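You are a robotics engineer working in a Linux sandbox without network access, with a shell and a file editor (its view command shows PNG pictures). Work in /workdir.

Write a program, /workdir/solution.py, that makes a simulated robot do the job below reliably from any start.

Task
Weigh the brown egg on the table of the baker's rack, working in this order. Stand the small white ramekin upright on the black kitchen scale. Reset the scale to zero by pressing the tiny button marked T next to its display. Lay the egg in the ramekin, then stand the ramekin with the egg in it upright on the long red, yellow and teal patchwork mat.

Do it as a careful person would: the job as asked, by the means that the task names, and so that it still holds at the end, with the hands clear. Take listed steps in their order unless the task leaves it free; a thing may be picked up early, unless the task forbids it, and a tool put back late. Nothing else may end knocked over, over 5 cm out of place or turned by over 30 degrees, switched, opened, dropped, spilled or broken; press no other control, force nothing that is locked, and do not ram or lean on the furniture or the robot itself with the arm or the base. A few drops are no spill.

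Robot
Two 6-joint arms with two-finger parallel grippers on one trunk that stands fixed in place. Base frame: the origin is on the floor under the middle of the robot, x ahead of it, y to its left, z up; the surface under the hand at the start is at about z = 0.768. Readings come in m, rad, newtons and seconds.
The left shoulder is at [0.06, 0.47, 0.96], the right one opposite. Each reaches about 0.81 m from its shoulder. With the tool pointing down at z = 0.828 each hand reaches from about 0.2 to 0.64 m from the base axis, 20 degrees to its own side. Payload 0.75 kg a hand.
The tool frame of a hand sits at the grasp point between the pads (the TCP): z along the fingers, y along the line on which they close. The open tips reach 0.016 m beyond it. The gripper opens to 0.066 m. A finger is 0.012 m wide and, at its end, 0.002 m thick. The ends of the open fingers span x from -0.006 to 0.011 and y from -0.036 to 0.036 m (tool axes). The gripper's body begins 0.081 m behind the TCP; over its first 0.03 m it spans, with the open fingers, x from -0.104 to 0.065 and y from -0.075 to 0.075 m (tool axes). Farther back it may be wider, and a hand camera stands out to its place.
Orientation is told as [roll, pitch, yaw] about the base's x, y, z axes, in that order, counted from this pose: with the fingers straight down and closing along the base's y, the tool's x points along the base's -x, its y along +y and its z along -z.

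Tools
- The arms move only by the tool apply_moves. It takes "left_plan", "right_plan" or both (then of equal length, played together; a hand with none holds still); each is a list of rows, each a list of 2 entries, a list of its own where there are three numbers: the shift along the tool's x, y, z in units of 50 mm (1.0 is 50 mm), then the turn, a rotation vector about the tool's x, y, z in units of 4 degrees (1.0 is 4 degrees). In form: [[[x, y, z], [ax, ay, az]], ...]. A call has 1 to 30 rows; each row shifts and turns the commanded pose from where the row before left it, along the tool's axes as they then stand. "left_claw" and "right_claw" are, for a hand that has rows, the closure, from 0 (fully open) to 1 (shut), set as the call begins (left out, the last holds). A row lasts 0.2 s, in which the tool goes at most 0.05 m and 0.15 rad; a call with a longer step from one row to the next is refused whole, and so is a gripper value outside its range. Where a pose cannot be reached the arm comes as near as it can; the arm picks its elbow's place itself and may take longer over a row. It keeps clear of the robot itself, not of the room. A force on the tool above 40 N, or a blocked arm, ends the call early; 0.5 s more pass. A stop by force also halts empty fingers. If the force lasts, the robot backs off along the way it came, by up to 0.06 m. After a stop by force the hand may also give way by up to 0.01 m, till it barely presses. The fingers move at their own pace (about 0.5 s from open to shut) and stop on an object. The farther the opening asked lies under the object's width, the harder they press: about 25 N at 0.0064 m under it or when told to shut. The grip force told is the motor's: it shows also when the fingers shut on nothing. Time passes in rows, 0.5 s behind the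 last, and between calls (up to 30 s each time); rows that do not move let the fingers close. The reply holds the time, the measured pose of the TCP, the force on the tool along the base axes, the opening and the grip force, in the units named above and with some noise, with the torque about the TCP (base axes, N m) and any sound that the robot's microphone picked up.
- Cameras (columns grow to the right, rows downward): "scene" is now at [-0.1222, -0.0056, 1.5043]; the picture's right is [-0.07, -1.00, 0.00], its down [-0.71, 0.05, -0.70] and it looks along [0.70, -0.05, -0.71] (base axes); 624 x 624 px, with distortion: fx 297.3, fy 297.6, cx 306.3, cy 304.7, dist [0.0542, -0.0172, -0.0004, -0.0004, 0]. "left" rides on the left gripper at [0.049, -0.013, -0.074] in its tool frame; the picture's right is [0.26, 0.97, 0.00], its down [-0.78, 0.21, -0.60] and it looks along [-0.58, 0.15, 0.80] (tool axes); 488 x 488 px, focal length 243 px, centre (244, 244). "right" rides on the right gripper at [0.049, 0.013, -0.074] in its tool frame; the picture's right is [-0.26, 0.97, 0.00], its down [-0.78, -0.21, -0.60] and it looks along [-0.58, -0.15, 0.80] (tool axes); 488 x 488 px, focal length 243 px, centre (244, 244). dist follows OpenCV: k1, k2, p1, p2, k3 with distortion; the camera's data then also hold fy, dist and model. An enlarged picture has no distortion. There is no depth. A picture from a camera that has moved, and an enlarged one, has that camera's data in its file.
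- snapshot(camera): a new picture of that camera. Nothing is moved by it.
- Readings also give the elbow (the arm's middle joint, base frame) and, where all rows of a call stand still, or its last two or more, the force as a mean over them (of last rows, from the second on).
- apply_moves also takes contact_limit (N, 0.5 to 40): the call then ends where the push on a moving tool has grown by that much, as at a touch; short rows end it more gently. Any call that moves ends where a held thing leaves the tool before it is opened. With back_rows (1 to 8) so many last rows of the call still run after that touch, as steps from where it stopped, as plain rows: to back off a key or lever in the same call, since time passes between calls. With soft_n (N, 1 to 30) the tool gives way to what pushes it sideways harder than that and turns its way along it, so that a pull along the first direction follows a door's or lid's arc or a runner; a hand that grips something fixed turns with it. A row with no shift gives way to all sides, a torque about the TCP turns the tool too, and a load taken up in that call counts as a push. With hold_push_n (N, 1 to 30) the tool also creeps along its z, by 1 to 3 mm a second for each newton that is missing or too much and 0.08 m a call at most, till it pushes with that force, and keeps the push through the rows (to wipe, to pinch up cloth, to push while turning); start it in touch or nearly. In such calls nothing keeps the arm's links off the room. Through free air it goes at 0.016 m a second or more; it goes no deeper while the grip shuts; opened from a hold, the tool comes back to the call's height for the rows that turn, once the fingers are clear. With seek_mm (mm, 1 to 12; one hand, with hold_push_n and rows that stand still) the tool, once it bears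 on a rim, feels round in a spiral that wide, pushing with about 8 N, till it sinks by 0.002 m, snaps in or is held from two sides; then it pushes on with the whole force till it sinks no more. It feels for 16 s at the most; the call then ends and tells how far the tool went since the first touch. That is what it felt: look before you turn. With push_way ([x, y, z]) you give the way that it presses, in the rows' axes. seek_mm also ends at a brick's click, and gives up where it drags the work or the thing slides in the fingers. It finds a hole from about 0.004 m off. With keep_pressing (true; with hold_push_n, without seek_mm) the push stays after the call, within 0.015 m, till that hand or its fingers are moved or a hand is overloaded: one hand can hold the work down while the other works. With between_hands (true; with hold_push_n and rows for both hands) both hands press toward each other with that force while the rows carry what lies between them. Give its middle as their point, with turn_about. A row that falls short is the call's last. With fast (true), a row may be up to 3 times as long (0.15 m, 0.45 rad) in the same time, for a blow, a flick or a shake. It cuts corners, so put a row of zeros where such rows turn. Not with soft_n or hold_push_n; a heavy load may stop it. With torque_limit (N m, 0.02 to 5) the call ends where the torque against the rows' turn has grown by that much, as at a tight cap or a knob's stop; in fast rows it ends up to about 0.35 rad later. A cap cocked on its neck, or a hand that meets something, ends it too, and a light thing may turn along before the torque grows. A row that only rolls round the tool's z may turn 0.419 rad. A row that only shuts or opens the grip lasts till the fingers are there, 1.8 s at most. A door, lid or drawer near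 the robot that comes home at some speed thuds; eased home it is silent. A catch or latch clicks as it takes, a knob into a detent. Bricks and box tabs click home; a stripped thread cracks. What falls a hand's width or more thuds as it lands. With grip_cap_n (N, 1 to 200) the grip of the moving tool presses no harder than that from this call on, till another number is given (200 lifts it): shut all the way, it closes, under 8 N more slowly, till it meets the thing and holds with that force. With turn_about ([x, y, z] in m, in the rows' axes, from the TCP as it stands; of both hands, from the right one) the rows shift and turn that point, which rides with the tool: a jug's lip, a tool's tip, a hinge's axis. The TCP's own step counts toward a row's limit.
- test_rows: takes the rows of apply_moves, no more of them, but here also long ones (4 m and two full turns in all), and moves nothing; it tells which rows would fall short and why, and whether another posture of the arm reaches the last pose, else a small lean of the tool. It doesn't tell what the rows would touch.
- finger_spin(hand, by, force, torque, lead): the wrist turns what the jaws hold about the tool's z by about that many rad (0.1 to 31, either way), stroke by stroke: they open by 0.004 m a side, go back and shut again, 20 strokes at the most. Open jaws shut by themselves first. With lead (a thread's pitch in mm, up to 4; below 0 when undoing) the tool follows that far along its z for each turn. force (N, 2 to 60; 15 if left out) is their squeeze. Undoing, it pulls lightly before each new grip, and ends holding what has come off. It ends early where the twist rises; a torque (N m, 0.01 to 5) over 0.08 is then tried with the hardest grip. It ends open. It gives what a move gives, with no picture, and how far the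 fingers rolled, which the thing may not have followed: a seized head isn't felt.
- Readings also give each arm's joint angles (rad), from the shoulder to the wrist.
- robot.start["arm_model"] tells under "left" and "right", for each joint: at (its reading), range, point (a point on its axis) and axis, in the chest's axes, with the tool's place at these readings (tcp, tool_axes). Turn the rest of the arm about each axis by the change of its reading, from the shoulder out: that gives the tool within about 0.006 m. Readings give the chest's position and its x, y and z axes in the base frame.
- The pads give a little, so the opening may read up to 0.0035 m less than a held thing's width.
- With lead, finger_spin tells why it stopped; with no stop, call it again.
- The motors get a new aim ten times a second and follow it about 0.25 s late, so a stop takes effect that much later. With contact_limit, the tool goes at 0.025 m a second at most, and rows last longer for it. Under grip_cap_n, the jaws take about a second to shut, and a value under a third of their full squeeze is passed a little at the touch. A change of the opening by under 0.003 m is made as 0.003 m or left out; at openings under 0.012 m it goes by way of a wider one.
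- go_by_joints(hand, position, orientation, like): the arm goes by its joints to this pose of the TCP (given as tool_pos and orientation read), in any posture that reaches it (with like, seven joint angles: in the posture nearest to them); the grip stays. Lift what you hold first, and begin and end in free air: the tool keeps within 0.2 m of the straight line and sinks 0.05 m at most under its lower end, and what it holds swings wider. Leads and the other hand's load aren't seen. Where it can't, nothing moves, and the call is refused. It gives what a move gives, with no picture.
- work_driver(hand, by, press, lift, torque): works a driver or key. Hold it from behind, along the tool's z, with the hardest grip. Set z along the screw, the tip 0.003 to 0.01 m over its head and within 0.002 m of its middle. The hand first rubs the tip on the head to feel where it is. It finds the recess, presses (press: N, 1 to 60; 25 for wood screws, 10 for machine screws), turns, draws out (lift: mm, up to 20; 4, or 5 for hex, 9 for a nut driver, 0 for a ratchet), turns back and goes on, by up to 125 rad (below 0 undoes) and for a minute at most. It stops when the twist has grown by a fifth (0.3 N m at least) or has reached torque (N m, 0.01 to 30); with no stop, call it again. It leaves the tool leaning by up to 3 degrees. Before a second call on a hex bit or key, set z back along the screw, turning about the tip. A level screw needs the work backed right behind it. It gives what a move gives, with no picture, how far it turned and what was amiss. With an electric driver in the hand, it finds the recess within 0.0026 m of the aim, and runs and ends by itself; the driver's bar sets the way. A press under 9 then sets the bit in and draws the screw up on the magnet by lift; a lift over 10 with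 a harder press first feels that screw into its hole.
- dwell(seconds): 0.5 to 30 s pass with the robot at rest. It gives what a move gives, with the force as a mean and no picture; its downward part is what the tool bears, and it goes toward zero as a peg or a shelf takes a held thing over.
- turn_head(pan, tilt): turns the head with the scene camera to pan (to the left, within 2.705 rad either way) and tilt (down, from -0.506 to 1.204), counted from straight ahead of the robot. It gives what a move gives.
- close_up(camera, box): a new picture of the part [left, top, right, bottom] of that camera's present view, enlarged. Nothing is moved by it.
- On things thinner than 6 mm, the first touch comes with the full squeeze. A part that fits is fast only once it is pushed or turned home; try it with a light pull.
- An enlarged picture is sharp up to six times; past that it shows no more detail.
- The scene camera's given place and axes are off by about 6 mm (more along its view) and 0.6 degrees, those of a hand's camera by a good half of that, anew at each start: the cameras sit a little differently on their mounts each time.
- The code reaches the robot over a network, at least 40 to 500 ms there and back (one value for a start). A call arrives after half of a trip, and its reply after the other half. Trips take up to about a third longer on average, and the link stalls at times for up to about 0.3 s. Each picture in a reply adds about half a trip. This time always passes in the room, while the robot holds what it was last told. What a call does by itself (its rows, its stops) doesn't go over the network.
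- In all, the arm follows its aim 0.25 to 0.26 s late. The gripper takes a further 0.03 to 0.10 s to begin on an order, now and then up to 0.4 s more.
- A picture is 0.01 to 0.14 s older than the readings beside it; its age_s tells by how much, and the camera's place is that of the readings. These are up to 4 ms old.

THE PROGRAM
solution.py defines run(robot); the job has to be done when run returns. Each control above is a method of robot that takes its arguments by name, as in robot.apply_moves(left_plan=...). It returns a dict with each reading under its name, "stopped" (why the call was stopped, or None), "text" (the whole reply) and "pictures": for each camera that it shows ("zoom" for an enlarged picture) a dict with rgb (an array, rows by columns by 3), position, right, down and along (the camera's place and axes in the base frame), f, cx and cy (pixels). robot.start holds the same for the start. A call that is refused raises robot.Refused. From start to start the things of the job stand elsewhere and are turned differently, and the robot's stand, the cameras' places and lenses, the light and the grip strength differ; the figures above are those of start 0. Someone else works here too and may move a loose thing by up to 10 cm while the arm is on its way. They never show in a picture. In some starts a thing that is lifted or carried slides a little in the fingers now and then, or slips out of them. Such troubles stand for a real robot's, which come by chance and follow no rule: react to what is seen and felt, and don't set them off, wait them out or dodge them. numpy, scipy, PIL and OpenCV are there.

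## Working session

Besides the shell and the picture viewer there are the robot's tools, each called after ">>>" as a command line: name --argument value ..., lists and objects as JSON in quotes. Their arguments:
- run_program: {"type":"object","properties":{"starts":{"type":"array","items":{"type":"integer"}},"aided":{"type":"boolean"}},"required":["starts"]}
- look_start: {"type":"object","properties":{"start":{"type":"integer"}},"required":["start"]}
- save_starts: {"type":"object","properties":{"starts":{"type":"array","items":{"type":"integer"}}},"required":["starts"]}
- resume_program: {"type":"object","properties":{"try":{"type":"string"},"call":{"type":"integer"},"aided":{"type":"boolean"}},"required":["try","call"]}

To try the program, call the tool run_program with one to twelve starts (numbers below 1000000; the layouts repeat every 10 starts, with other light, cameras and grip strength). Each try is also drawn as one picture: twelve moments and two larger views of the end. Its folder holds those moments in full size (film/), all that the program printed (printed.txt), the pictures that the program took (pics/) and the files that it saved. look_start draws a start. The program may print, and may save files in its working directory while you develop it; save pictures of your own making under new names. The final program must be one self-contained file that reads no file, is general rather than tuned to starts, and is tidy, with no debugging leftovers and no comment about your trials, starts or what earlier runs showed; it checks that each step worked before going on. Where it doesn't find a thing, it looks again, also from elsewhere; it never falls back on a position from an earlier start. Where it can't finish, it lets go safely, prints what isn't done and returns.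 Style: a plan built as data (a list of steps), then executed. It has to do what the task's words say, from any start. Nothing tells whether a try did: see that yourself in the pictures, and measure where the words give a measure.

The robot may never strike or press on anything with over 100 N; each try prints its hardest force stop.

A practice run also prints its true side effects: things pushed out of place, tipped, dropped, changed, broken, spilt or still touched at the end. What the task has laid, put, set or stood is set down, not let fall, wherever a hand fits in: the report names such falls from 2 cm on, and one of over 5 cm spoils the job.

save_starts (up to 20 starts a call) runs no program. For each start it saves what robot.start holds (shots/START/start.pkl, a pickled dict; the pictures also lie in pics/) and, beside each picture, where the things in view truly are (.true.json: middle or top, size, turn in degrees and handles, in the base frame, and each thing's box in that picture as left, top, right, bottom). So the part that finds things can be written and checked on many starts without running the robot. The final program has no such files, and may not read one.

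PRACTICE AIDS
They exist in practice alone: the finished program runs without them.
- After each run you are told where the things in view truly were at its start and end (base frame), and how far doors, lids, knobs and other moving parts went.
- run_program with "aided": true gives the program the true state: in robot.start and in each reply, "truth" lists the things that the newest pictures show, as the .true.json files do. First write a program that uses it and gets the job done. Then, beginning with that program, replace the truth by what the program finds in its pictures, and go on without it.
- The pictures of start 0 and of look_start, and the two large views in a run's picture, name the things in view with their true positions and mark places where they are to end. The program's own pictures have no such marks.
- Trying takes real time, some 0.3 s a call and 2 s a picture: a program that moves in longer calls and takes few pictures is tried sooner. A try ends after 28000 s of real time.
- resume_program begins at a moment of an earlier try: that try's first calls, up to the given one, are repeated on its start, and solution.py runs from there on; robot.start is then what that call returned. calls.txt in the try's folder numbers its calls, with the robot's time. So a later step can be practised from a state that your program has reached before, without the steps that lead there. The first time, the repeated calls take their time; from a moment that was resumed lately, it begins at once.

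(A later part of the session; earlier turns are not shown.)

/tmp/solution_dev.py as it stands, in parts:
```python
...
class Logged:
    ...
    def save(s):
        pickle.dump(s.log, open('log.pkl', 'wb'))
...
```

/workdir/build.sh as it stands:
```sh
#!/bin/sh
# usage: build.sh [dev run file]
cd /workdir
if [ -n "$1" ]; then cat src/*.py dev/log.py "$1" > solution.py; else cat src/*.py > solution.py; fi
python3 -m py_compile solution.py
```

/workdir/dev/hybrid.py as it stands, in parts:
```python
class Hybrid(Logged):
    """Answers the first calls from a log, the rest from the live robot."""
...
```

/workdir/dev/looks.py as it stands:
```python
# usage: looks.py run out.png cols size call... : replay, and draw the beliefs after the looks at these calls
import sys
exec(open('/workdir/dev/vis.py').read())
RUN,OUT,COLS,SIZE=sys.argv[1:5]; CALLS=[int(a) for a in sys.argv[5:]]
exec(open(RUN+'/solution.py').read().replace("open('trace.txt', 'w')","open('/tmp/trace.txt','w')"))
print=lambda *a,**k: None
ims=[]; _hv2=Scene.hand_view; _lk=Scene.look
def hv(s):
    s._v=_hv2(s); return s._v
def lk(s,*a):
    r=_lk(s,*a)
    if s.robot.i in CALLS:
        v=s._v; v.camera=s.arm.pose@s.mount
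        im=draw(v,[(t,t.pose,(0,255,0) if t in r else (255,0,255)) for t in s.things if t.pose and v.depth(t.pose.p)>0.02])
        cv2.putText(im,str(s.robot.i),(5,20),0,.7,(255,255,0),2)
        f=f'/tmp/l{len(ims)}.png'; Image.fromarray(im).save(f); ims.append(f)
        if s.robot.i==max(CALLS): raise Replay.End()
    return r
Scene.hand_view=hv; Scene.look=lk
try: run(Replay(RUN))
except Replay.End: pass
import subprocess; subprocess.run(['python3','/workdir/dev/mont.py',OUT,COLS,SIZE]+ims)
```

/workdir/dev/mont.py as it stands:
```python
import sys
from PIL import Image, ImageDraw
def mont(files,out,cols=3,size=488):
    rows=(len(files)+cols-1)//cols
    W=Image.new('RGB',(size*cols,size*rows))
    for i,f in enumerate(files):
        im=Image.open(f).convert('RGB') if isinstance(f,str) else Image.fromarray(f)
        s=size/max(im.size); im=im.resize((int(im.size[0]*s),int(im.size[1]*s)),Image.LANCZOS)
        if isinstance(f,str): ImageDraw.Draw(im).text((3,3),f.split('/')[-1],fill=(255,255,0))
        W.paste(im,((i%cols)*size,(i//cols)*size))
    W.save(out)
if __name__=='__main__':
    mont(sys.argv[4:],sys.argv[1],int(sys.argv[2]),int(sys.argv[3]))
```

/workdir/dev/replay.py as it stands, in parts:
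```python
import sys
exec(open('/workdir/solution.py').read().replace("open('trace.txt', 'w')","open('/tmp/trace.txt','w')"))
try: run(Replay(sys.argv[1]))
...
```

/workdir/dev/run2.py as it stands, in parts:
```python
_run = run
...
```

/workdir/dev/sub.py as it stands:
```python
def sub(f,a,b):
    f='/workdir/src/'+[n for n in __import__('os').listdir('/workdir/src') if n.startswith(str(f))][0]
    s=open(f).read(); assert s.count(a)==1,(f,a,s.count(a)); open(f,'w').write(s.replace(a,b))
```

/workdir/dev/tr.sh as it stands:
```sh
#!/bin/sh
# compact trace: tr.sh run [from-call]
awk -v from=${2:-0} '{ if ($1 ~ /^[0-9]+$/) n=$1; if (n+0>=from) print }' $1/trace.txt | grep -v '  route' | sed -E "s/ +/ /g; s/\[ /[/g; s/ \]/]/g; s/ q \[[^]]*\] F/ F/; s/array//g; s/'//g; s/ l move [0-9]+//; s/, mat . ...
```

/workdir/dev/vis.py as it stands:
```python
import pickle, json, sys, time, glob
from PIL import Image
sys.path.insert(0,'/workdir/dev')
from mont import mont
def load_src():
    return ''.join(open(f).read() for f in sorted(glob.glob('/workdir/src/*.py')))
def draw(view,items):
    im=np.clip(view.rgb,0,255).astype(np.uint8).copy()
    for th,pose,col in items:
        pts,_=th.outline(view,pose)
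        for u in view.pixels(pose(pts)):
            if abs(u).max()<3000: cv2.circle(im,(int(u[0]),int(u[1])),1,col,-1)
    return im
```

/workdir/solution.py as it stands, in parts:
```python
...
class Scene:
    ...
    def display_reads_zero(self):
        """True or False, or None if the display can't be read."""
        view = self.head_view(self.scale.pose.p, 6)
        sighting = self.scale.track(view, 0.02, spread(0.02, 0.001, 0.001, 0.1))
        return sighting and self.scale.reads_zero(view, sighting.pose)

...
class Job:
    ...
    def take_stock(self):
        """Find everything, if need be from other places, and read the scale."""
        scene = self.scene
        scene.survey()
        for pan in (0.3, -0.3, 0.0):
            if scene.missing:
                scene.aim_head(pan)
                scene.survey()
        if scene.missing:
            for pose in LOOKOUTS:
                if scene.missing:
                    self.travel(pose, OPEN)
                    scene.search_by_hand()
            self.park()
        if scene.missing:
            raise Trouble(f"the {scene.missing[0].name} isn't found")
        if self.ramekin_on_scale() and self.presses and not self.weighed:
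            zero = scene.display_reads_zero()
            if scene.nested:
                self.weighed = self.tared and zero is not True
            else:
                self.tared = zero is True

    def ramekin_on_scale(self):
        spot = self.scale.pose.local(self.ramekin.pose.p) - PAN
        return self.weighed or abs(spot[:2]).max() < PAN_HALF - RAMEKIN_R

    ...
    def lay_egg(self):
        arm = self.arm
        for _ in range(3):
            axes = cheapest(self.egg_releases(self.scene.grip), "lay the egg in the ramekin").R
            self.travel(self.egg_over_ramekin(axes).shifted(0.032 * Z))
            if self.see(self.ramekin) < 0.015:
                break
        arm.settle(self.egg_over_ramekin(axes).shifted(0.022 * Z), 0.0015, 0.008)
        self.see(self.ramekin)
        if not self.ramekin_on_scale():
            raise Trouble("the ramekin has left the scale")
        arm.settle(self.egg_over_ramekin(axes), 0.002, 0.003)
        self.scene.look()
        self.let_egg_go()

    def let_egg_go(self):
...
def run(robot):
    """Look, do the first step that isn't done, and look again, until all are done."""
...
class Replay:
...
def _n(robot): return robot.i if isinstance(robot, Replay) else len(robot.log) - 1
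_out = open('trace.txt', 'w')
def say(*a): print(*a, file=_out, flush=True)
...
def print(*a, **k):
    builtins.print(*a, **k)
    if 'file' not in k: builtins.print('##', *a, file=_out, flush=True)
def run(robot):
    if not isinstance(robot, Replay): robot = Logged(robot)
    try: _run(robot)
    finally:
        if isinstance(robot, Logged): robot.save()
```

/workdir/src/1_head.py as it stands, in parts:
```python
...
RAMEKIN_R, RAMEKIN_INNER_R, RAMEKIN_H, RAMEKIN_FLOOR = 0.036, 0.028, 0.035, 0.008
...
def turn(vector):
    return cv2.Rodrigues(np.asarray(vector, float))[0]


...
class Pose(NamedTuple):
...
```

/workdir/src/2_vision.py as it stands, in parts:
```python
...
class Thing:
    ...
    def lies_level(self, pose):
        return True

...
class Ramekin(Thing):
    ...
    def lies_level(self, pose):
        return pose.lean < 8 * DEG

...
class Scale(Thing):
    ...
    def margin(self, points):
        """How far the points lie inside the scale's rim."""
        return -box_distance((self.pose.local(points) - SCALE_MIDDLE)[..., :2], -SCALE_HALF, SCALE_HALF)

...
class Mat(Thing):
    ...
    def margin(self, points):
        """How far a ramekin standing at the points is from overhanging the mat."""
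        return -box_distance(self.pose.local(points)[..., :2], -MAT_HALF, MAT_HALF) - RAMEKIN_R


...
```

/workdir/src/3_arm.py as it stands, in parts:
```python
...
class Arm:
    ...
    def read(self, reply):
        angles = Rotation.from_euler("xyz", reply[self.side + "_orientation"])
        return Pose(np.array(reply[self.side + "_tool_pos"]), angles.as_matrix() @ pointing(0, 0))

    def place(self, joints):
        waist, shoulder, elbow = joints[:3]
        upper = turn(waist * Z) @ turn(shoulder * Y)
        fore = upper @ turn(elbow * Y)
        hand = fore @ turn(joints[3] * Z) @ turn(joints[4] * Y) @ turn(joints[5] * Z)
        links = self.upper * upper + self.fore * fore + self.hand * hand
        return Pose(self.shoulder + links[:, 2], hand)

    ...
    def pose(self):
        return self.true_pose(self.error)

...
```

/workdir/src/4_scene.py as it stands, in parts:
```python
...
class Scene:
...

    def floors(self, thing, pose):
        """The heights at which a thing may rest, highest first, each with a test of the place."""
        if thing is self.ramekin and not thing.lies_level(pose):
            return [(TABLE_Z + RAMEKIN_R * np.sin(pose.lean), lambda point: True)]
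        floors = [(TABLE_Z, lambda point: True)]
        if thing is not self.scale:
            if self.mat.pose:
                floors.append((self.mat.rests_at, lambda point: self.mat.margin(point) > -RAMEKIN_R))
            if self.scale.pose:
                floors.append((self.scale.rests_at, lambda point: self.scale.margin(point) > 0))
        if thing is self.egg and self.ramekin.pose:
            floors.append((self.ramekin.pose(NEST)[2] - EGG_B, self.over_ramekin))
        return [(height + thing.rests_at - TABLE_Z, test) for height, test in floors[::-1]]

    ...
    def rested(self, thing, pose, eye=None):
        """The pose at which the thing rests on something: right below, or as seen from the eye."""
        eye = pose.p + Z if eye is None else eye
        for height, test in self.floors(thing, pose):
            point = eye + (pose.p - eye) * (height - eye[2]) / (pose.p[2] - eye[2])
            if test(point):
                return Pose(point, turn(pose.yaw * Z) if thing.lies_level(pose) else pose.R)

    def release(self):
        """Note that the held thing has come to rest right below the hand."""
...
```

```bash
cd /workdir; dev/tr.sh runs/037_start137 28 170 | head -20; echo; for s in 138 132; do grep -B16 -A1 "has left" runs/037_start$s/trace.txt | grep -v -e route -e choose | sed -E "s/ +/ /g; s/ q \[[^]]*\] F/ F/; s/array//g; s/ e \[.*//; s/, 'mat.*//" | cut -c1-200; grep -A14 "has left" runs/037_start$s/trace.txt | grep survey | sed -E "s/ +/ /g; s/, 'mat.*//"; echo; done
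```

```text
30 survey 1.1s [scale [390.2 259.7 788.] y1 t0, ramekin [478.5 261.1 788.] y22 t0, egg [470.3 121.3 791.2] y-31 t0
## Next: reset the scale to zero
 choose 0.0s c0.2 az -39 tilt 0 q [-0.67, 0.66, 1.6, -0.04, 0.88, 0.01]
31 [392.9 203.4 882.] miss [1.5 0.8 -2.4] F [4.8, -3.0, -1.8] w 0.0657
32 look 0.2s [scale [390.6 259.4 788.] y1 t0, egg [468.4 123.3 791.9] y-35 t6] e [-0.1 0.2 0.1 2.1 0.4 -0.8] [6.3 -6.1 -1.3] 
 choose 0.0s c0.2 az -39 tilt 0 q [-0.67, 0.66, 1.61, -0.04, 0.87, 0.02]
33 [392.9 203.1 827.] miss [0.5 -1.7 1.3] F [9.4, -5.1, -2.4] w 0.0497
34 look 0.1s [scale [390.8 259.3 787.9] y1 t0, egg [468.7 123. 791.8] y-35 t10] e [-0. 0.2 0.2 2. 0.1 -0.7] [6.1 -5.4 -0.1] 
35 grip 200 0.0 21.8
36 [393.1 203.1 812.9] miss [-0.8 -0.6 0.3] F [2.7, -0.1, -2.0] w 0.0
37 [393.1 203.1 790.9] miss [-0.9 0.2 11.5] F [-3.5, 4.5, 20.5] w 0.0
38 [393.1 203.1 831.9] miss [0.5 -0.6 1.9] F [2.7, -2.1, -1.8] w 0.0
39 [250. 330. 990.] miss [-0.3 0.3 1.4] F [0.6, -1.3, 4.2] w 0.0
 filled False 0.024
42 survey 1.2s [scale [390.8 259.3 787.9] y1 t0, ramekin [427.1 284.8 788.] y22 t0, egg [470.3 121.3 791.2] y-31 t0
## Next: stand the ramekin on the scale
 choose 0.4s c0.8 az -17 tilt 5 q [-0.55, 0.57, 1.7, -0.0, 0.77, -0.27]
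43 [415. 255.1 895.9] miss [-0.2 0.3 -1.6] F [1.1, -0.6, -1.1] w 0.0657
44 look 0.2s [scale [390.9 259.6 787.9] y1 t0, ramekin [428.2 285.2 788.] y22 t0] e [-0. 0.1 0.2 1.9 0.1 -0.7] [5.7 -5.6 -0.2] 
 choose 0.5s c0.8 az -17 tilt 5 q [-0.55, 0.58, 1.7, -0.0, 0.78, -0.26]

51 grip 10 0.0415 9.0
52 l move 3 [614.6 78.4 813. ] miss [-1. 1.1 -3.9] F [-6.8, 7.8, -1.8] w 0.0415 t 118.7
53 l move 2 [614.6 78.4 813. ] miss [ 0.4 -0.4 1.2] F [-10.4, 10.3, 0.5] w 0.0415 t 120.7
54 look 0.1s ['egg [621.4 78.1 807.5] y8 t12']
55 l move 11 [541.9 213.8 871.5] miss [ 1.3 2. -2.2] F [14.3, -7.2, 0.4] w 0.0415 t 125.4
56 look 0.1s ['egg [542.6 216.2 860.5] y-2 t34']
 rejected ramekin 3.2 [-61.5 -8.5 1.1]
57 look 0.7s ['egg [542.6 216.6 859.3] y-3 t33', 'ramekin [478.1 206.1 788. ] y27 t0']
58 l move 5 [480.1 204.8 871.2] miss [ 0.4 0.7 -1.1] F [8.4, -5.6, -0.2] w 0.0415 t 130.1
59 look 0.1s ['egg [478.2 207.6 861.4] y-19 t46', 'scale [433.2 211.8 788. ] y1 t0', 'ramekin [477.1 206.2 788. ] y27 t0']
60 l move 2 [479.1 204.8 861.2] miss [-0.3 0.8 0.4] F [-3.8, 2.8, -2.1] w 0.0415 t 132.8
61 look 0.1s ['egg [477.3 206.7 853.6] y-19 t46', 'scale [433.4 211.7 787.9] y1 t0', 'ramekin [477.2 206.1 788.1] y27 t0']
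## Trouble: the ramekin has left the scale
62 grip 10 0.0415 8.6
73 survey 2.5s ['scale [432.1 212.6 788. ] y-0 t0', 'ramekin [476.5 206.5 788. ] y27 t0', 'egg [626.9 78. 791.2] y14 t0'

51 l move 3 [485. 19.7 811.4] miss [-0.3 0.5 -1.4] F [2.3, -5.4, -3.4] w 0.0423 t 95.6
52 look 0.1s ['egg [493.1 17.2 803.4] y-22 t3']
53 l move 11 [486.2 163.8 871.6] miss [-0.3 1.3 -1.2] F [5.1, -4.7, -1.2] w 0.0422 t 99.8
54 look 0.1s ['egg [487.2 163.9 859.9] y-28 t43']
 rejected ramekin 3.2 [-39.9 26.3 0.7]
55 look 0.8s ['egg [488.1 164.9 853. ] y-27 t43', 'ramekin [447.6 191.6 781.3] y32 t15']
56 l move 5 [439.1 191.8 864.9] miss [0.6 1.2 0.9] F [-5.6, 4.2, -2.9] w 0.0422 t 103.5
57 look 0.1s ['egg [440.1 188.7 857.5] y-46 t46', 'scale [384.9 162.3 787.7] y-0 t0', 'ramekin [444. 186.6 783.6] y32 t13']
58 l move 2 [436.7 188.4 857.2] miss [ 1.4 0.4 -2.9] F [2.2, -0.7, -3.3] w 0.0422 t 105.5
59 l move 1 [436.7 188.4 857.2] miss [-0.3 0. 1.3] F [-2.9, 2.6, -0.9] w 0.0422 t 107.1
 rejected ramekin 3.2 [ 1.2 -1.7 5.4]
60 look 0.2s ['egg [436.8 186.6 845.9] y-45 t46', 'scale [383.7 161.1 787.3] y0 t0', 'ramekin [444.8 185.7 782.2] y32 t11']
## Trouble: the ramekin has left the scale
61 grip 10 0.0422 7.9
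72 survey 1.6s ['scale [383.7 161.1 787.3] y0 t0', 'ramekin [444.8 185.7 782.2] y32 t11', 'egg [496. 11.2 791.2] y-17 t0'
```

```bash
cd /workdir; python3 dev/looks.py runs/037_start132 m0.png 3 488 55 60 74 2>&1 | tail -3; dev/tr.sh runs/037_start132 72 190 | sed -E 's/ e \[[^]]*\] \[[^]]*\]//' | head -26
```

```text
72 survey 1.6s [scale [383.7 161.1 787.3] y0 t0, ramekin [444.8 185.7 782.2] y32 t11, egg [496. 11.2 791.2] y-17 t0
## Next: stand the ramekin on the scale
 choose 0.7s c1.4 az -67 tilt 18 q [-0.62, 0.67, 1.56, 0.08, 0.58, 0.57]
73 [455. 207.7 892.5] miss [0. 0.4 -3.2] F [-4.5, 2.5, -4.7] w 0.066
 rejected ramekin 3.2 [-8.2 1.3 3.]
74 look 0.2s [scale [383.7 161.6 787.4] y-0 t0, ramekin [437.1 187.7 787.9] y32 t0, egg [497.4 11.7 791.5] y-12 t1] 
 choose 0.6s c0.9 az -67 tilt 10 q [-0.7, 0.67, 1.55, -0.04, 0.77, 0.53]
75 [404.6 182.4 895.2] miss [0.1 -1.2 -2.1] F [5.7, -5.3, -0.2] w 0.066
76 look 0.2s [scale [383.8 161.7 787.4] y-0 t0, ramekin [436.8 187.5 787.8] y32 t0, egg [497.7 11.4 791.4] y-10 t1] 
 choose 0.7s c0.9 az -67 tilt 10 q [-0.7, 0.67, 1.54, -0.05, 0.78, 0.55]
77 [407.7 174.3 852.9] miss [0.6 -0.7 0.3] F [1.8, -2.1, -2.9] w 0.032
78 look 0.1s [scale [383.9 161.8 787.4] y-0 t0, ramekin [436.8 187.5 787.8] y32 t0, egg [497.7 11.5 791.2] y-10 t1] 
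79 [407.7 174.2 844.9] miss [0. 0.7 -1.9] F [-1.8, 2.2, -4.7] w 0.032
80 [407.7 174.2 820.9] miss [-1. 0.6 1.] F [-5.5, 3.3, -4.1] w 0.032
81 grip 200 0.0092 32.6
82 [406.7 174.7 836.1] miss [-0.6 1.1 3.1] F [-1.9, 0.5, -0.3] w 0.0092
83 look 0.2s [ramekin [433.8 188.1 805.] y32 t1, scale [383.9 161.8 787.4] y-0 t0, egg [497.6 11.2 791.2] y-14 t2] (([8. , 30.1, 33.4]), np.float
 choose 0.0s c0.4 az -36 tilt 10 q [-0.7, 0.87, 1.18, 0.06, 0.92, -0.08]
84 [472.6 136.6 836.1] miss [-0. -0.1 -1.] F [4.6, -4.7, -1.3] w 0.0092
85 check scale [383.9 161.8 787.4] y-0 t0
86 look 0.1s [ramekin [489.4 161.2 800.9] y63 t3] (([7.8, 30.4, 33.3]), np.float64(19.6))
 choose 0.0s c0.4 az -36 tilt 9 q [-0.68, 0.88, 1.15, 0.0, 0.96, -0.03]
87 [473.9 137.2 831.2] miss [0. -0.2 -1.1] F [0.1, -0.4, -2.7] w 0.0092
88 [473.9 137.2 819.2] miss [-0.1 -0.8 4.1] F [-10.8, 8.2, -2.2] w 0.0092
89 [473.8 136.4 823.2] miss [0.1 -0.3 0.4] F [2.4, -2.4, -2.6] w 0.0291
90 [473.8 136.4 853.2] miss [0.5 -0.8 2.5] F [8.1, -7.3, 0.1] w 0.0291
```

View /workdir/m0.png

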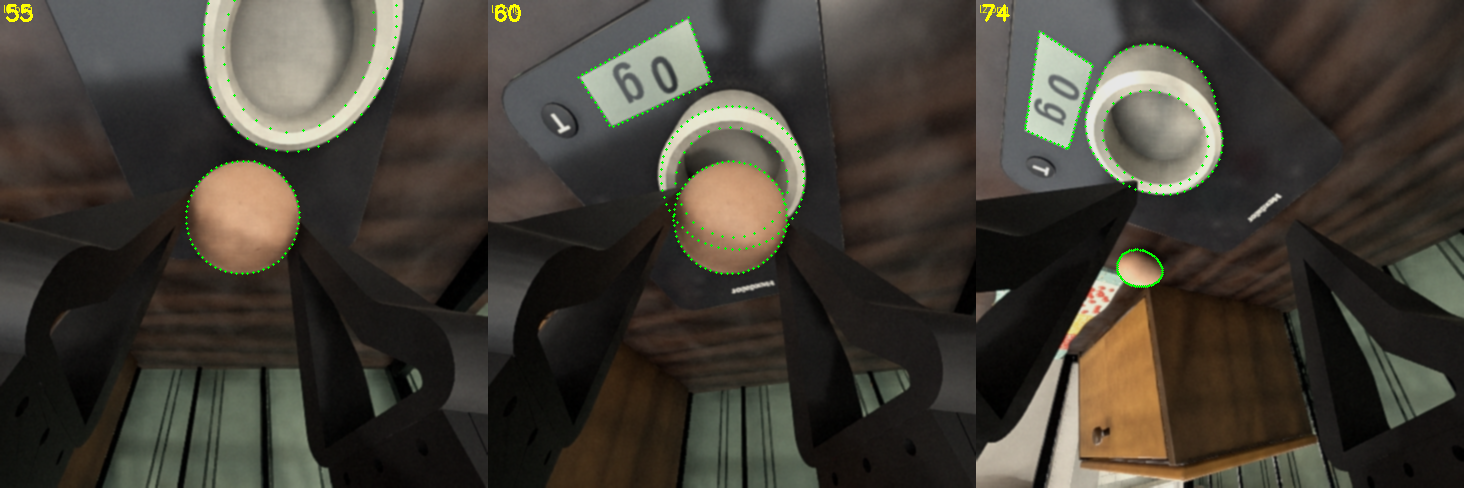

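```bash
cd /workdir; python3 - <<'E'
exec(open('dev/sub.py').read())
sub(4, '''    def floors(self, thing, pose):
        """The heights at which a thing may rest, highest first, each with a test of the place."""
        if thing is self.ramekin and not thing.lies_level(pose):
''', '''    def astride(self, thing, pose):
        """Whether this is the ramekin, leaning from the scale's edge. It can't lean elsewhere."""
        return (thing is self.ramekin and not thing.lies_level(pose) and self.scale.pose
                and -RAMEKIN_R - 0.01 < self.scale.margin(pose.p) < 0.015)

    def floors(self, thing, pose):
        """The heights at which a thing may rest, highest first, each with a test of the place."""
        if self.astride(thing, pose):
''')
sub(4, '''        eye = pose.p + Z if eye is None else eye
        for height, test in self.floors(thing, pose):
            point = eye + (pose.p - eye) * (height - eye[2]) / (pose.p[2] - eye[2])
            if test(point):
                return Pose(point, turn(pose.yaw * Z) if thing.lies_level(pose) else pose.R)
''', '''        eye = pose.p + Z if eye is None else eye
        axes = pose.R if thing is self.egg or self.astride(thing, pose) else turn(pose.yaw * Z)
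        for height, test in self.floors(thing, pose):
            point = eye + (pose.p - eye) * (height - eye[2]) / (pose.p[2] - eye[2])
            if test(point):
                return Pose(point, axes)
''')
E
./build.sh dev/cur.py; cat dev/log.py dev/run2.py; cat dev/vis.py | head -30
```

```text
# ---- development only
import pickle, time
class Logged:
    def __init__(s, robot):
        s._r = robot; s.start = robot.start; s.Refused = robot.Refused; s.log = [('start', None, robot.start)]
    def __getattr__(s, name):
        def call(**k):
            r = getattr(s._r, name)(**k); s.log.append((name, k, r)); return r
        return call
    def save(s):
        pickle.dump(s.log, open('log.pkl', 'wb'))
class Replay:
    class Refused(Exception): pass
    class End(BaseException): pass
    def __init__(s, run):
        s.log = pickle.load(open(run + '/log.pkl', 'rb')); s.start = s.log[0][2]; s.i = 0
    def __getattr__(s, name):
        def call(**k):
            s.i += 1
            if s.i >= len(s.log) or s.log[s.i][0] != name: raise Replay.End(f'{s.i} {name}')
            return s.log[s.i][2]
        return call
_run = run
import builtins
def print(*a, **k):
    builtins.print(*a, **k)
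    if 'file' not in k: builtins.print('##', *a, file=_out, flush=True)
def run(robot):
    if not isinstance(robot, Replay): robot = Logged(robot)
    try: _run(robot)
    finally:
        if isinstance(robot, Logged): robot.save()
import pickle, json, sys, time, glob
from PIL import Image
sys.path.insert(0,'/workdir/dev')
from mont import mont
def load_src():
    return ''.join(open(f).read() for f in sorted(glob.glob('/workdir/src/*.py')))
def draw(view,items):
    im=np.clip(view.rgb,0,255).astype(np.uint8).copy()
    for th,pose,col in items:
        pts,_=th.outline(view,pose)
        for u in view.pixels(pose(pts)):
            if abs(u).max()<3000: cv2.circle(im,(int(u[0]),int(u[1])),1,col,-1)
    return im
```

```bash
cd /workdir; mkdir -p /tmp/r132; cp runs/037_start132/log.pkl /tmp/r132/; cp solution.py /tmp/r132/; python3 dev/looks.py /tmp/r132 m0.png 3 488 55 57 60 2>&1 | tail -3; grep -E "^(5[4-9]|6[0-2]) look|rejected|Trouble" /tmp/trace.txt | sed -E 's/ +/ /g; s/ e \[.*//' | cut -c1-200
```

```text
(no output)
```

```bash
cd /workdir; ls -la m0.png /tmp/trace.txt; tail -3 /tmp/trace.txt | cut -c1-200; cat > t.py <<'E'
exec(open('/workdir/solution.py').read().replace("open('trace.txt', 'w')","open('/tmp/trace.txt','w')"))
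try: run(Replay('runs/037_start132'))
except Replay.End as e: builtins.print('end',e)
E
python3 t.py | tail -3;  grep -E "^(5[4-9]|6[0-2]) look|rejected|Trouble" /tmp/trace.txt | sed -E 's/ +/ /g; s/ e \[.*//' | cut -c1-200
```

```text
-rw-r--r-- 1 agent agent      0 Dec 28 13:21 /tmp/trace.txt
-rw-r--r-- 1 agent agent 448077 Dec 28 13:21 m0.png
Next: reset the scale to zero
Next: lay the egg in the ramekin
end 60 apply_moves
54 look 0.1s ['egg [487.2 163.9 859.9] y-28 t43']
 rejected ramekin 3.2 [-39.9 26.3 0.7]
55 look 0.8s ['egg [484. 162.9 859.3] y-27 t44', 'ramekin [435.2 188.7 788. ] y32 t0']
57 look 0.1s ['egg [440.3 189.2 861. ] y-45 t45', 'scale [385.4 162.9 788. ] y-0 t0', 'ramekin [438.8 188.5 788. ] y32 t0']
```

View /workdir/m0.png

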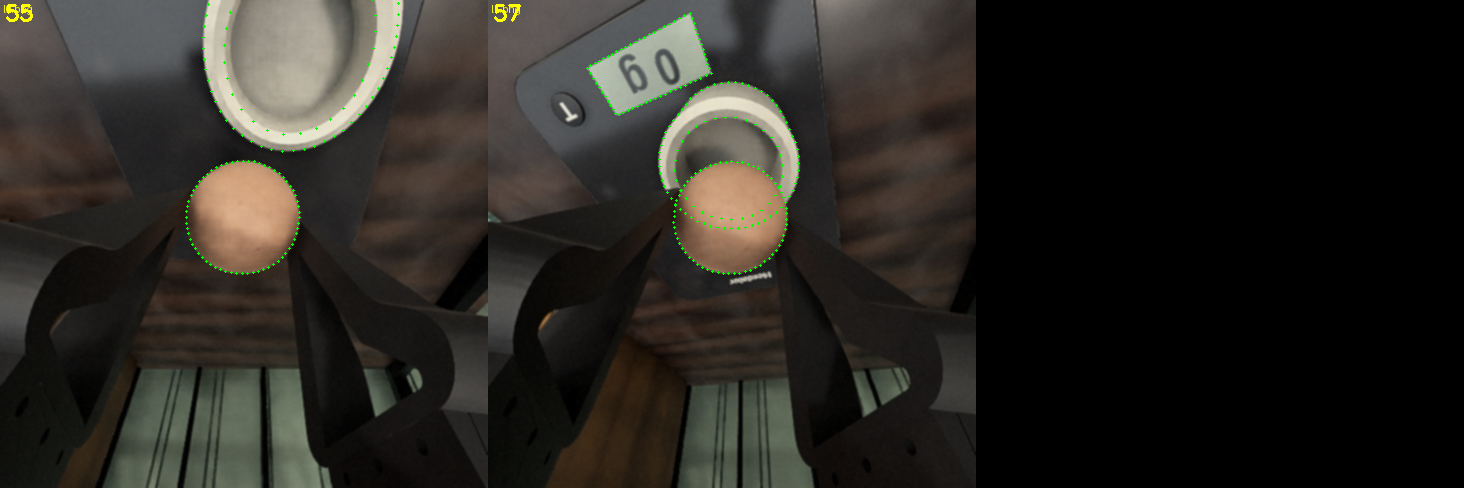

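```bash
cd /workdir; python3 - <<'E'
exec(open('dev/sub.py').read())
sub(5, '''        if self.ramekin_on_scale() and self.presses and not self.weighed:
            zero = scene.display_reads_zero()
''', '''        if not self.ramekin_on_scale():
            if not scene.nested:
                self.presses, self.tared = 0, False
        elif self.presses and not self.weighed:
            zero = scene.display_reads_zero()
''')
E
./build.sh dev/cur.py; grep -n "def take_stock" -A30 solution.py
```

```text
1266:    def take_stock(self):
1267-        """Find everything, if need be from other places, and read the scale."""
1268-        scene = self.scene
1269-        scene.survey()
1270-        for pan in (0.3, -0.3, 0.0):
1271-            if scene.missing:
1272-                scene.aim_head(pan)
1273-                scene.survey()
1274-        if scene.missing:
1275-            for pose in LOOKOUTS:
1276-                if scene.missing:
1277-                    self.travel(pose, OPEN)
1278-                    scene.search_by_hand()
1279-            self.park()
1280-        if scene.missing:
1281-            raise Trouble(f"the {scene.missing[0].name} isn't found")
1282-        if not self.ramekin_on_scale():
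1283-            if not scene.nested:
1284-                self.presses, self.tared = 0, False
1285-        elif self.presses and not self.weighed:
1286-            zero = scene.display_reads_zero()
1287-            if scene.nested:
1288-                self.weighed = self.tared and zero is not True
1289-            else:
1290-                self.tared = zero is True
1291-
1292-    def ramekin_on_scale(self):
1293-        spot = self.scale.pose.local(self.ramekin.pose.p) - PAN
1294-        return self.weighed or abs(spot[:2]).max() < PAN_HALF - RAMEKIN_R
1295-
1296-    def scale_tared(self):
```

>>> run_program --starts '[132,137,138]'

```text
start 132: the program ran to its end; ended at 175 s after 97 calls; force stops 0; side effects: none; picture: runs/038_start132/film.png
truly, at the start (base frame, m): ramekin middle [0.357, 0.011, 0.787], turned -163.0 degrees; kitchen scale pan top [0.488, 0.16, 0.788], turned -90.0 degrees; kitchen scale tare button middle [0.384, 0.105, 0.789], slid to -0.0 (shut 0.0, open 0.002); hen egg middle [0.494, 0.013, 0.791], turned -23.0 degrees; quilted table mat middle [0.431, -0.283, 0.773], its own corners [[0.502, -0.524, 0.773], [0.501, -0.048, 0.773], [0.363, -0.042, 0.773], [0.364, -0.519, 0.773]], 100% lying open; kitchen scale middle [0.47, 0.16, 0.779], turned -90.0 degrees; bread box door middle [0.564, -0.265, 0.882], turned to -0.0 degrees (shut 0.0, open 92.0); blue canning jar middle [0.615, -0.3, 1.181], turned 90.0 degrees; mug middle [0.752, 0.185, 1.172], turned -165.0 degrees; microwave start button middle [0.539, 0.583, 1.068], slid to -0.0 (shut 0.0, open 0.002); microwave stop button middle [0.501, 0.611, 1.068], slid to -0.0 (shut 0.0, open 0.002); microwave timer dial middle [0.513, 0.586, 1.15],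 turned to 0.0 degrees (shut 0.0, open 270.0)
truly, at the end (base frame, m): ramekin middle [0.431, -0.111, 0.793], turned -120.0 degrees; kitchen scale pan top [0.488, 0.16, 0.788], turned -90.0 degrees; kitchen scale tare button middle [0.384, 0.105, 0.789], slid to -0.0 (shut 0.0, open 0.002); hen egg middle [0.433, -0.113, 0.807], turned -16.0 degrees; quilted table mat middle [0.431, -0.283, 0.773], its own corners [[0.502, -0.524, 0.773], [0.501, -0.048, 0.773], [0.363, -0.042, 0.773], [0.364, -0.519, 0.773]], 100% lying open; kitchen scale middle [0.47, 0.16, 0.779], turned -90.0 degrees; bread box door middle [0.564, -0.265, 0.882], turned to -0.0 degrees (shut 0.0, open 92.0); microwave stop button middle [0.501, 0.611, 1.068], slid to -0.0 (shut 0.0, open 0.002); microwave start button middle [0.539, 0.583, 1.068], slid to -0.0 (shut 0.0, open 0.002); microwave timer dial middle [0.513, 0.586, 1.15], turned to 0.0 degrees (shut 0.0, open 270.0); blue canning jar middle [0.615, -0.3, 1.181], turned 90.0 degrees
truly, parts that move: kitchen scale tare button slides from 0 (shut) to 2 (open) mm: -0 at the start, -0 to 2 on the way, -0 at the end; bread box door turns from 0 (shut) to 92 (open) degrees: -0 at the start, -0 to -0 on the way, -0 at the end; microwave start button slides from 0 (shut) to 2 (open) mm: -0 at the start, -0 to -0 on the way, -0 at the end; microwave stop button slides from 0 (shut) to 2 (open) mm: -0 at the start, -0 to -0 on the way, -0 at the end; microwave timer dial turns from 0 (shut) to 270 (open) degrees: 0 at the start, 0 to 0 on the way, 0 at the end
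Next: stand the ramekin on the scale
Next: reset the scale to zero
Next: lay the egg in the ramekin
Next: stand the ramekin with the egg on the mat
All steps are done.

start 137: the program ran to its end; ended at 180 s after 91 calls; force stops 0; side effects: none; picture: runs/038_start137/film.png
truly, at the start (base frame, m): ramekin middle [0.363, 0.118, 0.787], turned -2.0 degrees; kitchen scale pan top [0.488, 0.26, 0.788], turned -90.0 degrees; kitchen scale tare button middle [0.384, 0.205, 0.789], slid to -0.0 (shut 0.0, open 0.002); hen egg middle [0.463, 0.119, 0.791], turned -36.0 degrees; quilted table mat middle [0.431, -0.183, 0.773], its own corners [[0.502, -0.424, 0.773], [0.501, 0.052, 0.773], [0.363, 0.058, 0.773], [0.364, -0.419, 0.773]], 100% lying open; bread box door middle [0.564, -0.165, 0.882], turned to -0.0 degrees (shut 0.0, open 92.0); kitchen scale middle [0.47, 0.26, 0.779], turned -90.0 degrees; blue canning jar middle [0.615, -0.2, 1.181], turned 90.0 degrees; bread box middle [0.689, -0.165, 0.884], turned -90.0 degrees; mug middle [0.752, 0.285, 1.172], turned -165.0 degrees; mug middle [0.751, 0.12, 1.172], turned 180.0 degrees
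truly, at the end (base frame, m): ramekin middle [0.431, -0.01, 0.793], turned 44.0 degrees; kitchen scale pan top [0.488, 0.26, 0.788], turned -90.0 degrees; kitchen scale tare button middle [0.384, 0.205, 0.789], slid to -0.0 (shut 0.0, open 0.002); hen egg middle [0.435, -0.012, 0.809], turned -67.0 degrees; quilted table mat middle [0.431, -0.183, 0.773], its own corners [[0.502, -0.424, 0.773], [0.501, 0.052, 0.773], [0.363, 0.057, 0.773], [0.364, -0.419, 0.773]], 100% lying open; kitchen scale middle [0.47, 0.26, 0.779], turned -90.0 degrees; bread box door middle [0.564, -0.165, 0.882], turned to -0.0 degrees (shut 0.0, open 92.0)
truly, parts that move: kitchen scale tare button slides from 0 (shut) to 2 (open) mm: -0 at the start, -0 to 2 on the way, -0 at the end; bread box door turns from 0 (shut) to 92 (open) degrees: -0 at the start, -0 to -0 on the way, -0 at the end
Next: stand the ramekin on the scale
Next: reset the scale to zero
Next: lay the egg in the ramekin
Next: stand the ramekin with the egg on the mat
All steps are done.

start 138: the program ran to its end; ended at 217 s after 99 calls; force stops 0; side effects: none; picture: runs/038_start138/film.png
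truly, at the start (base frame, m): ramekin middle [0.461, 0.071, 0.787], turned 180.0 degrees; kitchen scale pan top [0.538, 0.21, 0.788], turned -90.0 degrees; kitchen scale tare button middle [0.434, 0.155, 0.789], slid to -0.0 (shut 0.0, open 0.002); hen egg middle [0.622, 0.076, 0.791], turned 8.0 degrees; quilted table mat middle [0.481, -0.232, 0.773], its own corners [[0.553, -0.474, 0.773], [0.551, 0.003, 0.773], [0.413, 0.008, 0.773], [0.414, -0.469, 0.773]], 100% lying open; kitchen scale middle [0.52, 0.21, 0.779], turned -90.0 degrees; bread box door middle [0.614, -0.215, 0.882], turned to -0.0 degrees (shut 0.0, open 92.0); blue canning jar middle [0.665, -0.25, 1.181], turned 90.0 degrees
truly, at the end (base frame, m): ramekin middle [0.474, -0.064, 0.793], turned -148.0 degrees; kitchen scale pan top [0.538, 0.21, 0.788], turned -90.0 degrees; kitchen scale tare button middle [0.434, 0.155, 0.789], slid to -0.0 (shut 0.0, open 0.002); hen egg middle [0.476, -0.066, 0.807], turned 8.0 degrees; quilted table mat middle [0.481, -0.232, 0.773], its own corners [[0.553, -0.474, 0.773], [0.551, 0.003, 0.773], [0.413, 0.008, 0.773], [0.414, -0.469, 0.773]], 100% lying open; kitchen scale middle [0.52, 0.21, 0.779], turned -90.0 degrees; bread box door middle [0.614, -0.215, 0.882], turned to -0.0 degrees (shut 0.0, open 92.0)
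truly, parts that move: kitchen scale tare button slides from 0 (shut) to 2 (open) mm: -0 at the start, -0 to 2 on the way, -0 at the end; bread box door turns from 0 (shut) to 92 (open) degrees: -0 at the start, -0 to -0 on the way, -0 at the end; microwave stop button slides from 0 (shut) to 2 (open) mm: -0 at the start, -0 to -0 on the way, -0 at the end; microwave start button slides from 0 (shut) to 2 (open) mm: -0 at the start, -0 to -0 on the way, -0 at the end
Next: stand the ramekin on the scale
Next: reset the scale to zero
Next: lay the egg in the ramekin
Next: stand the ramekin with the egg on the mat
All steps are done.
```

>>> resume_program --try "037_start137" --call 39

```text
start 137: the program crashed; ended at 84 s after 0 calls; force stops 0; side effects: none; picture: runs/039_start137/film.png
truly, at the start (base frame, m): ramekin middle [0.363, 0.118, 0.787], turned -2.0 degrees; kitchen scale pan top [0.488, 0.26, 0.788], turned -90.0 degrees; kitchen scale tare button middle [0.384, 0.205, 0.789], slid to -0.0 (shut 0.0, open 0.002); hen egg middle [0.463, 0.119, 0.791], turned -36.0 degrees; quilted table mat middle [0.431, -0.183, 0.773], its own corners [[0.502, -0.424, 0.773], [0.501, 0.052, 0.773], [0.363, 0.058, 0.773], [0.364, -0.419, 0.773]], 100% lying open; bread box door middle [0.564, -0.165, 0.882], turned to -0.0 degrees (shut 0.0, open 92.0); kitchen scale middle [0.47, 0.26, 0.779], turned -90.0 degrees; blue canning jar middle [0.615, -0.2, 1.181], turned 90.0 degrees; bread box middle [0.689, -0.165, 0.884], turned -90.0 degrees; mug middle [0.752, 0.285, 1.172], turned -165.0 degrees; mug middle [0.751, 0.12, 1.172], turned 180.0 degrees
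truly, at the end (base frame, m): ramekin middle [0.422, 0.285, 0.805], turned 14.0 degrees; kitchen scale pan top [0.488, 0.26, 0.788], turned -90.0 degrees; kitchen scale tare button middle [0.384, 0.205, 0.789], slid to -0.0 (shut 0.0, open 0.002); hen egg middle [0.463, 0.119, 0.791], turned -36.0 degrees; quilted table mat middle [0.431, -0.183, 0.773], its own corners [[0.502, -0.424, 0.773], [0.501, 0.052, 0.773], [0.363, 0.058, 0.773], [0.364, -0.419, 0.773]], 100% lying open; kitchen scale middle [0.47, 0.26, 0.779], turned -90.0 degrees; bread box door middle [0.564, -0.165, 0.882], turned to -0.0 degrees (shut 0.0, open 92.0)
truly, parts that move: kitchen scale tare button slides from 0 (shut) to 2 (open) mm: -0 at the start, -0 to 2 on the way, -0 at the end; bread box door turns from 0 (shut) to 92 (open) degrees: -0 at the start, -0 to -0 on the way, -0 at the end
Traceback (most recent call last):
  File "solution.py", line 1746, in run
    try: _run(robot)
         ~~~~^^^^^^^
  File "solution.py", line 1646, in run
    job = Job(robot)
  File "solution.py", line 1693, in g
    r = f(self, *a, **k); after(self, r, time.process_time() - t0, *a, **k); return r
  File "solution.py", line 1246, in __init__
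    self.scene = Scene(robot, self.arm)
                 ~~~~~^^^^^^^^^^^^^^^^^
  File "solution.py", line 878, in __init__
    @ View.told_pose(robot.start["pictures"][arm.side]))
                     ~~~~~~~~~~~~~~~~~~~~~~~^^^^^^^^^^
KeyError: 'left'
```

View /workdir/runs/038_start137/film.png

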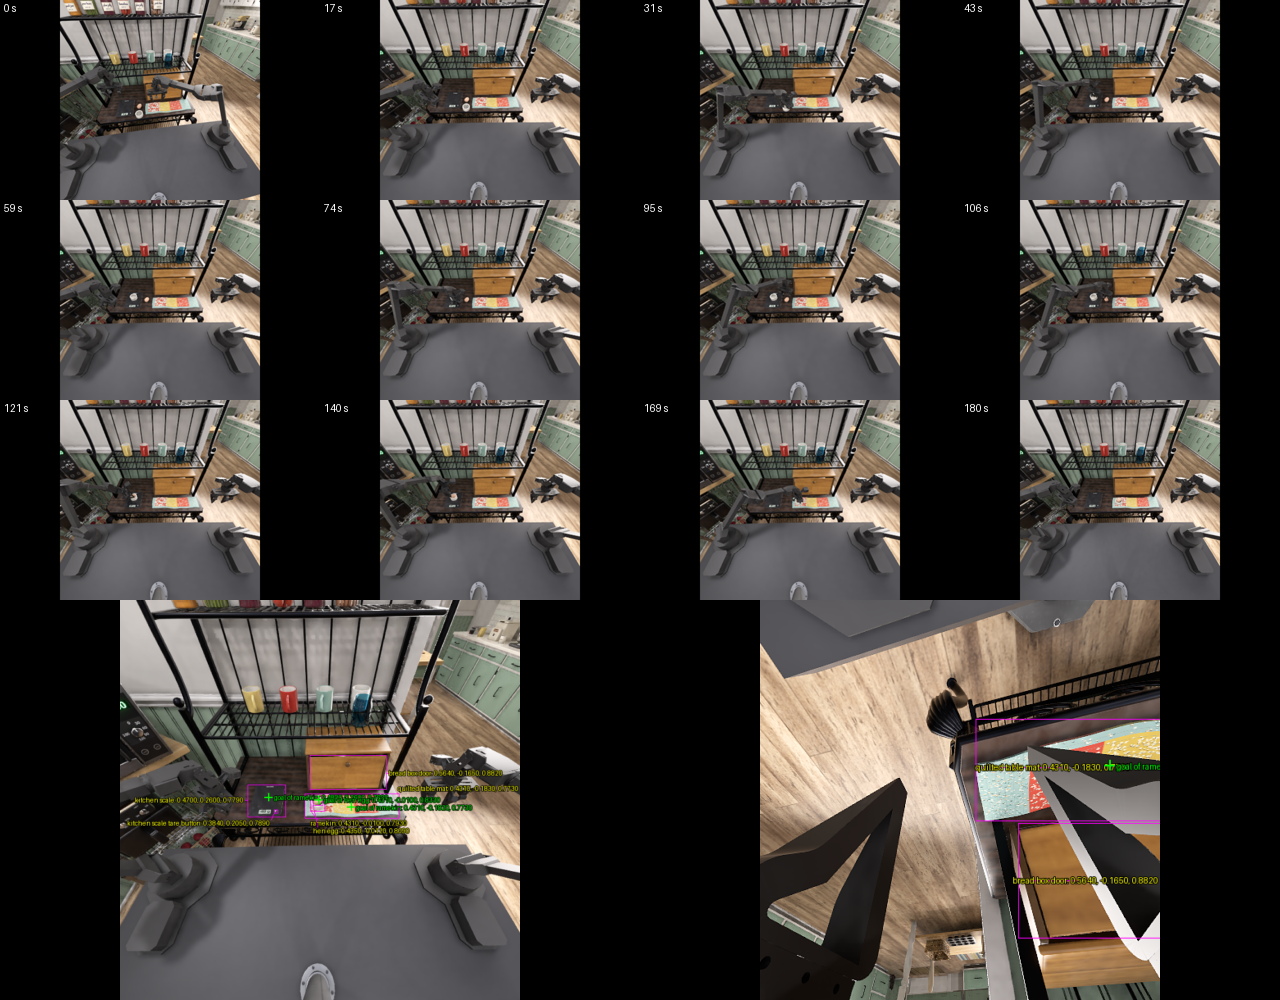

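```bash
cd /workdir; ls dev; grep -l "snapshot" dev/*.py; grep -n "def astride" -A4 src/4_scene.py; grep -n "self.presses, self.tared" src/5_job.py; ls runs/038_start137/pics | tail -4
```

```text
base.py
calshow.py
collect.py
corrupt.py
cur.py
eggfp.py
exp_cal.py
exp_free.py
exp_walls.py
filled.py
fing.py
fit0.py
geo.py
headtest.py
hybrid.py
kin.py
log.py
looks.py
mattest.py
mkset.py
mont.py
moved.py
plancheck.py
probe.py
replay.py
run1.py
run2.py
sagfit.py
settest.py
sub.py
supports.py
surprise.py
tr.sh
trace.py
truth.py
vis.py
79:    def astride(self, thing, pose):
80-        """Whether this is the ramekin, leaning from the scale's edge. It can't lean elsewhere."""
81-        return (thing is self.ramekin and not thing.lies_level(pose) and self.scale.pose
82-                and -RAMEKIN_R - 0.01 < self.scale.margin(pose.p) < 0.015)
83-
78:                self.presses, self.tared = 0, False
113_zoom.json
113_zoom.png
114_zoom.json
114_zoom.png
```

```bash
cd /workdir; cat dev/hybrid.py; cat > dev/shim.py <<'E'
_run0 = run
def run(robot):
    pics = robot.start.setdefault("pictures", {})
    for camera in ("left", "scene"):
        if camera not in pics:
            pics[camera] = robot.snapshot(camera=camera)["pictures"][camera]
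    _run0(robot)
E
cat dev/trace.py dev/run2.py dev/shim.py > /tmp/cur_shim.py; ./build.sh /tmp/cur_shim.py; python3 dev/mont.py m0.png 2 520 runs/038_start137/pics/114_zoom.png runs/038_start132/pics/$(ls runs/038_start132/pics | grep png | tail -1)
```

```text
class Hybrid(Logged):
    """Answers the first calls from a log, the rest from the live robot."""
    def __init__(s, robot, run, upto):
        Logged.__init__(s, robot)
        s.old = pickle.load(open('/workdir/' + run + '/log.pkl', 'rb')); s.upto = upto
        s.start = s.old[0][2]; s.log = [s.old[0]]
    def __getattr__(s, name):
        live = Logged.__getattr__(s, name)
        def call(**k):
            i = len(s.log)
            if i > s.upto: return live(**k)
            assert s.old[i][0] == name, (i, name, s.old[i][0])
            s.log.append(s.old[i]); return s.old[i][2]
        return call
```

View /workdir/m0.png

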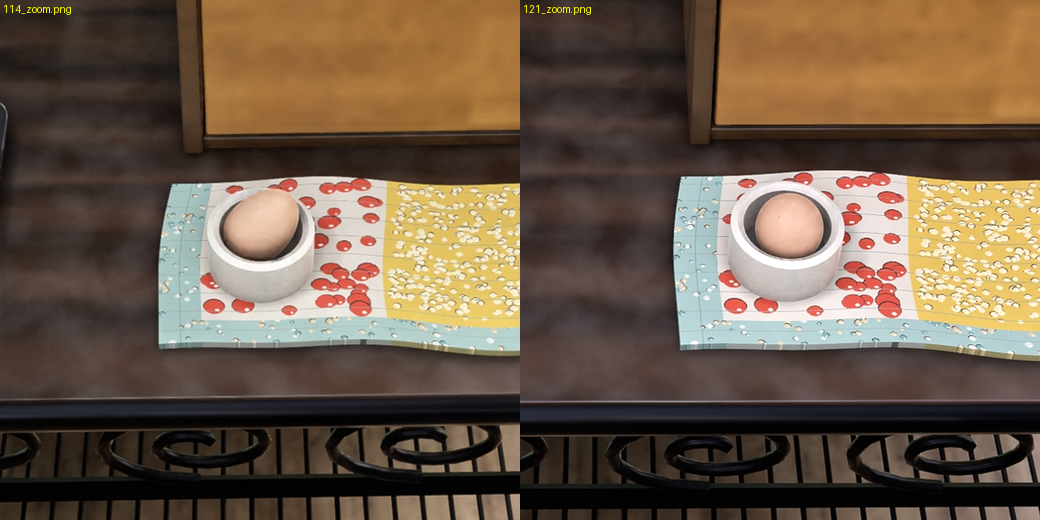

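```bash
cd /workdir; cat > /tmp/h.py <<'E'
_run0 = run
def run(robot):
    hybrid = Hybrid(robot, 'runs/037_start137', 39)
    try: _run(hybrid)
    finally: hybrid.save()
E
cat dev/trace.py dev/run2.py dev/hybrid.py /tmp/h.py > /tmp/cur_h.py; ./build.sh /tmp/cur_h.py; echo built
```

```text
built
```

>>> resume_program --try "037_start137" --call 39

```text
start 137: the program ran to its end; ended at 260 s after 91 calls; force stops 0; side effects: none; picture: runs/040_start137/film.png
truly, at the start (base frame, m): ramekin middle [0.363, 0.118, 0.787], turned -2.0 degrees; kitchen scale pan top [0.488, 0.26, 0.788], turned -90.0 degrees; kitchen scale tare button middle [0.384, 0.205, 0.789], slid to -0.0 (shut 0.0, open 0.002); hen egg middle [0.463, 0.119, 0.791], turned -36.0 degrees; quilted table mat middle [0.431, -0.183, 0.773], its own corners [[0.502, -0.424, 0.773], [0.501, 0.052, 0.773], [0.363, 0.058, 0.773], [0.364, -0.419, 0.773]], 100% lying open; bread box door middle [0.564, -0.165, 0.882], turned to -0.0 degrees (shut 0.0, open 92.0); kitchen scale middle [0.47, 0.26, 0.779], turned -90.0 degrees; blue canning jar middle [0.615, -0.2, 1.181], turned 90.0 degrees; bread box middle [0.689, -0.165, 0.884], turned -90.0 degrees; mug middle [0.752, 0.285, 1.172], turned -165.0 degrees; mug middle [0.751, 0.12, 1.172], turned 180.0 degrees
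truly, at the end (base frame, m): ramekin middle [0.434, -0.008, 0.793], turned 20.0 degrees; kitchen scale pan top [0.488, 0.26, 0.788], turned -90.0 degrees; kitchen scale tare button middle [0.384, 0.205, 0.789], slid to -0.0 (shut 0.0, open 0.002); hen egg middle [0.437, -0.008, 0.808], turned -49.0 degrees; quilted table mat middle [0.431, -0.183, 0.773], its own corners [[0.502, -0.424, 0.773], [0.501, 0.052, 0.773], [0.363, 0.058, 0.773], [0.364, -0.419, 0.773]], 100% lying open; kitchen scale middle [0.47, 0.26, 0.779], turned -90.0 degrees; bread box door middle [0.564, -0.165, 0.882], turned to -0.0 degrees (shut 0.0, open 92.0)
truly, parts that move: kitchen scale tare button slides from 0 (shut) to 2 (open) mm: -0 at the start, -0 to 2 on the way, -0 at the end; bread box door turns from 0 (shut) to 92 (open) degrees: -0 at the start, -0 to -0 on the way, -0 at the end
Next: stand the ramekin on the scale
Next: reset the scale to zero
Next: stand the ramekin on the scale
Next: reset the scale to zero
Next: lay the egg in the ramekin
Next: stand the ramekin with the egg on the mat
All steps are done.
```

```bash
cd /workdir; ./build.sh; wc -l solution.py; echo "leftovers:"; grep -n -i -E "pickle|open\(|truth|trace|debug|start ?[0-9]|runs/|Logged|Replay|TODO|import time" solution.py; echo "prints:"; grep -n "print(" solution.py; echo "long lines:"; awk 'length>115' solution.py | wc -l; python3 - <<'E'
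import ast,re
s=open('/workdir/solution.py').read(); t=ast.parse(s)
names=[n.name for n in ast.walk(t) if isinstance(n,(ast.FunctionDef,ast.ClassDef))]+[x.id for n in t.body if isinstance(n,ast.Assign) for tt in n.targets for x in ast.walk(tt) if isinstance(x,ast.Name)]
print('unused:',[n for n in set(names) if len(re.findall(r'\b'+n+r'\b',s))<2 and not n.startswith('__')])
E
md5sum solution.py
```

```text
1663 solution.py
leftovers:
prints:
1434:                print("While making room:", trouble)
1656:            print("Next:", undone[0].words)
1661:            print("Trouble:", trouble)
1663:    print("Not done: " + "; ".join(step.words for step in undone) if undone else "All steps are done.")
long lines:
0
unused: []
b60b04c037242ff6230de848de927944  solution.py
```

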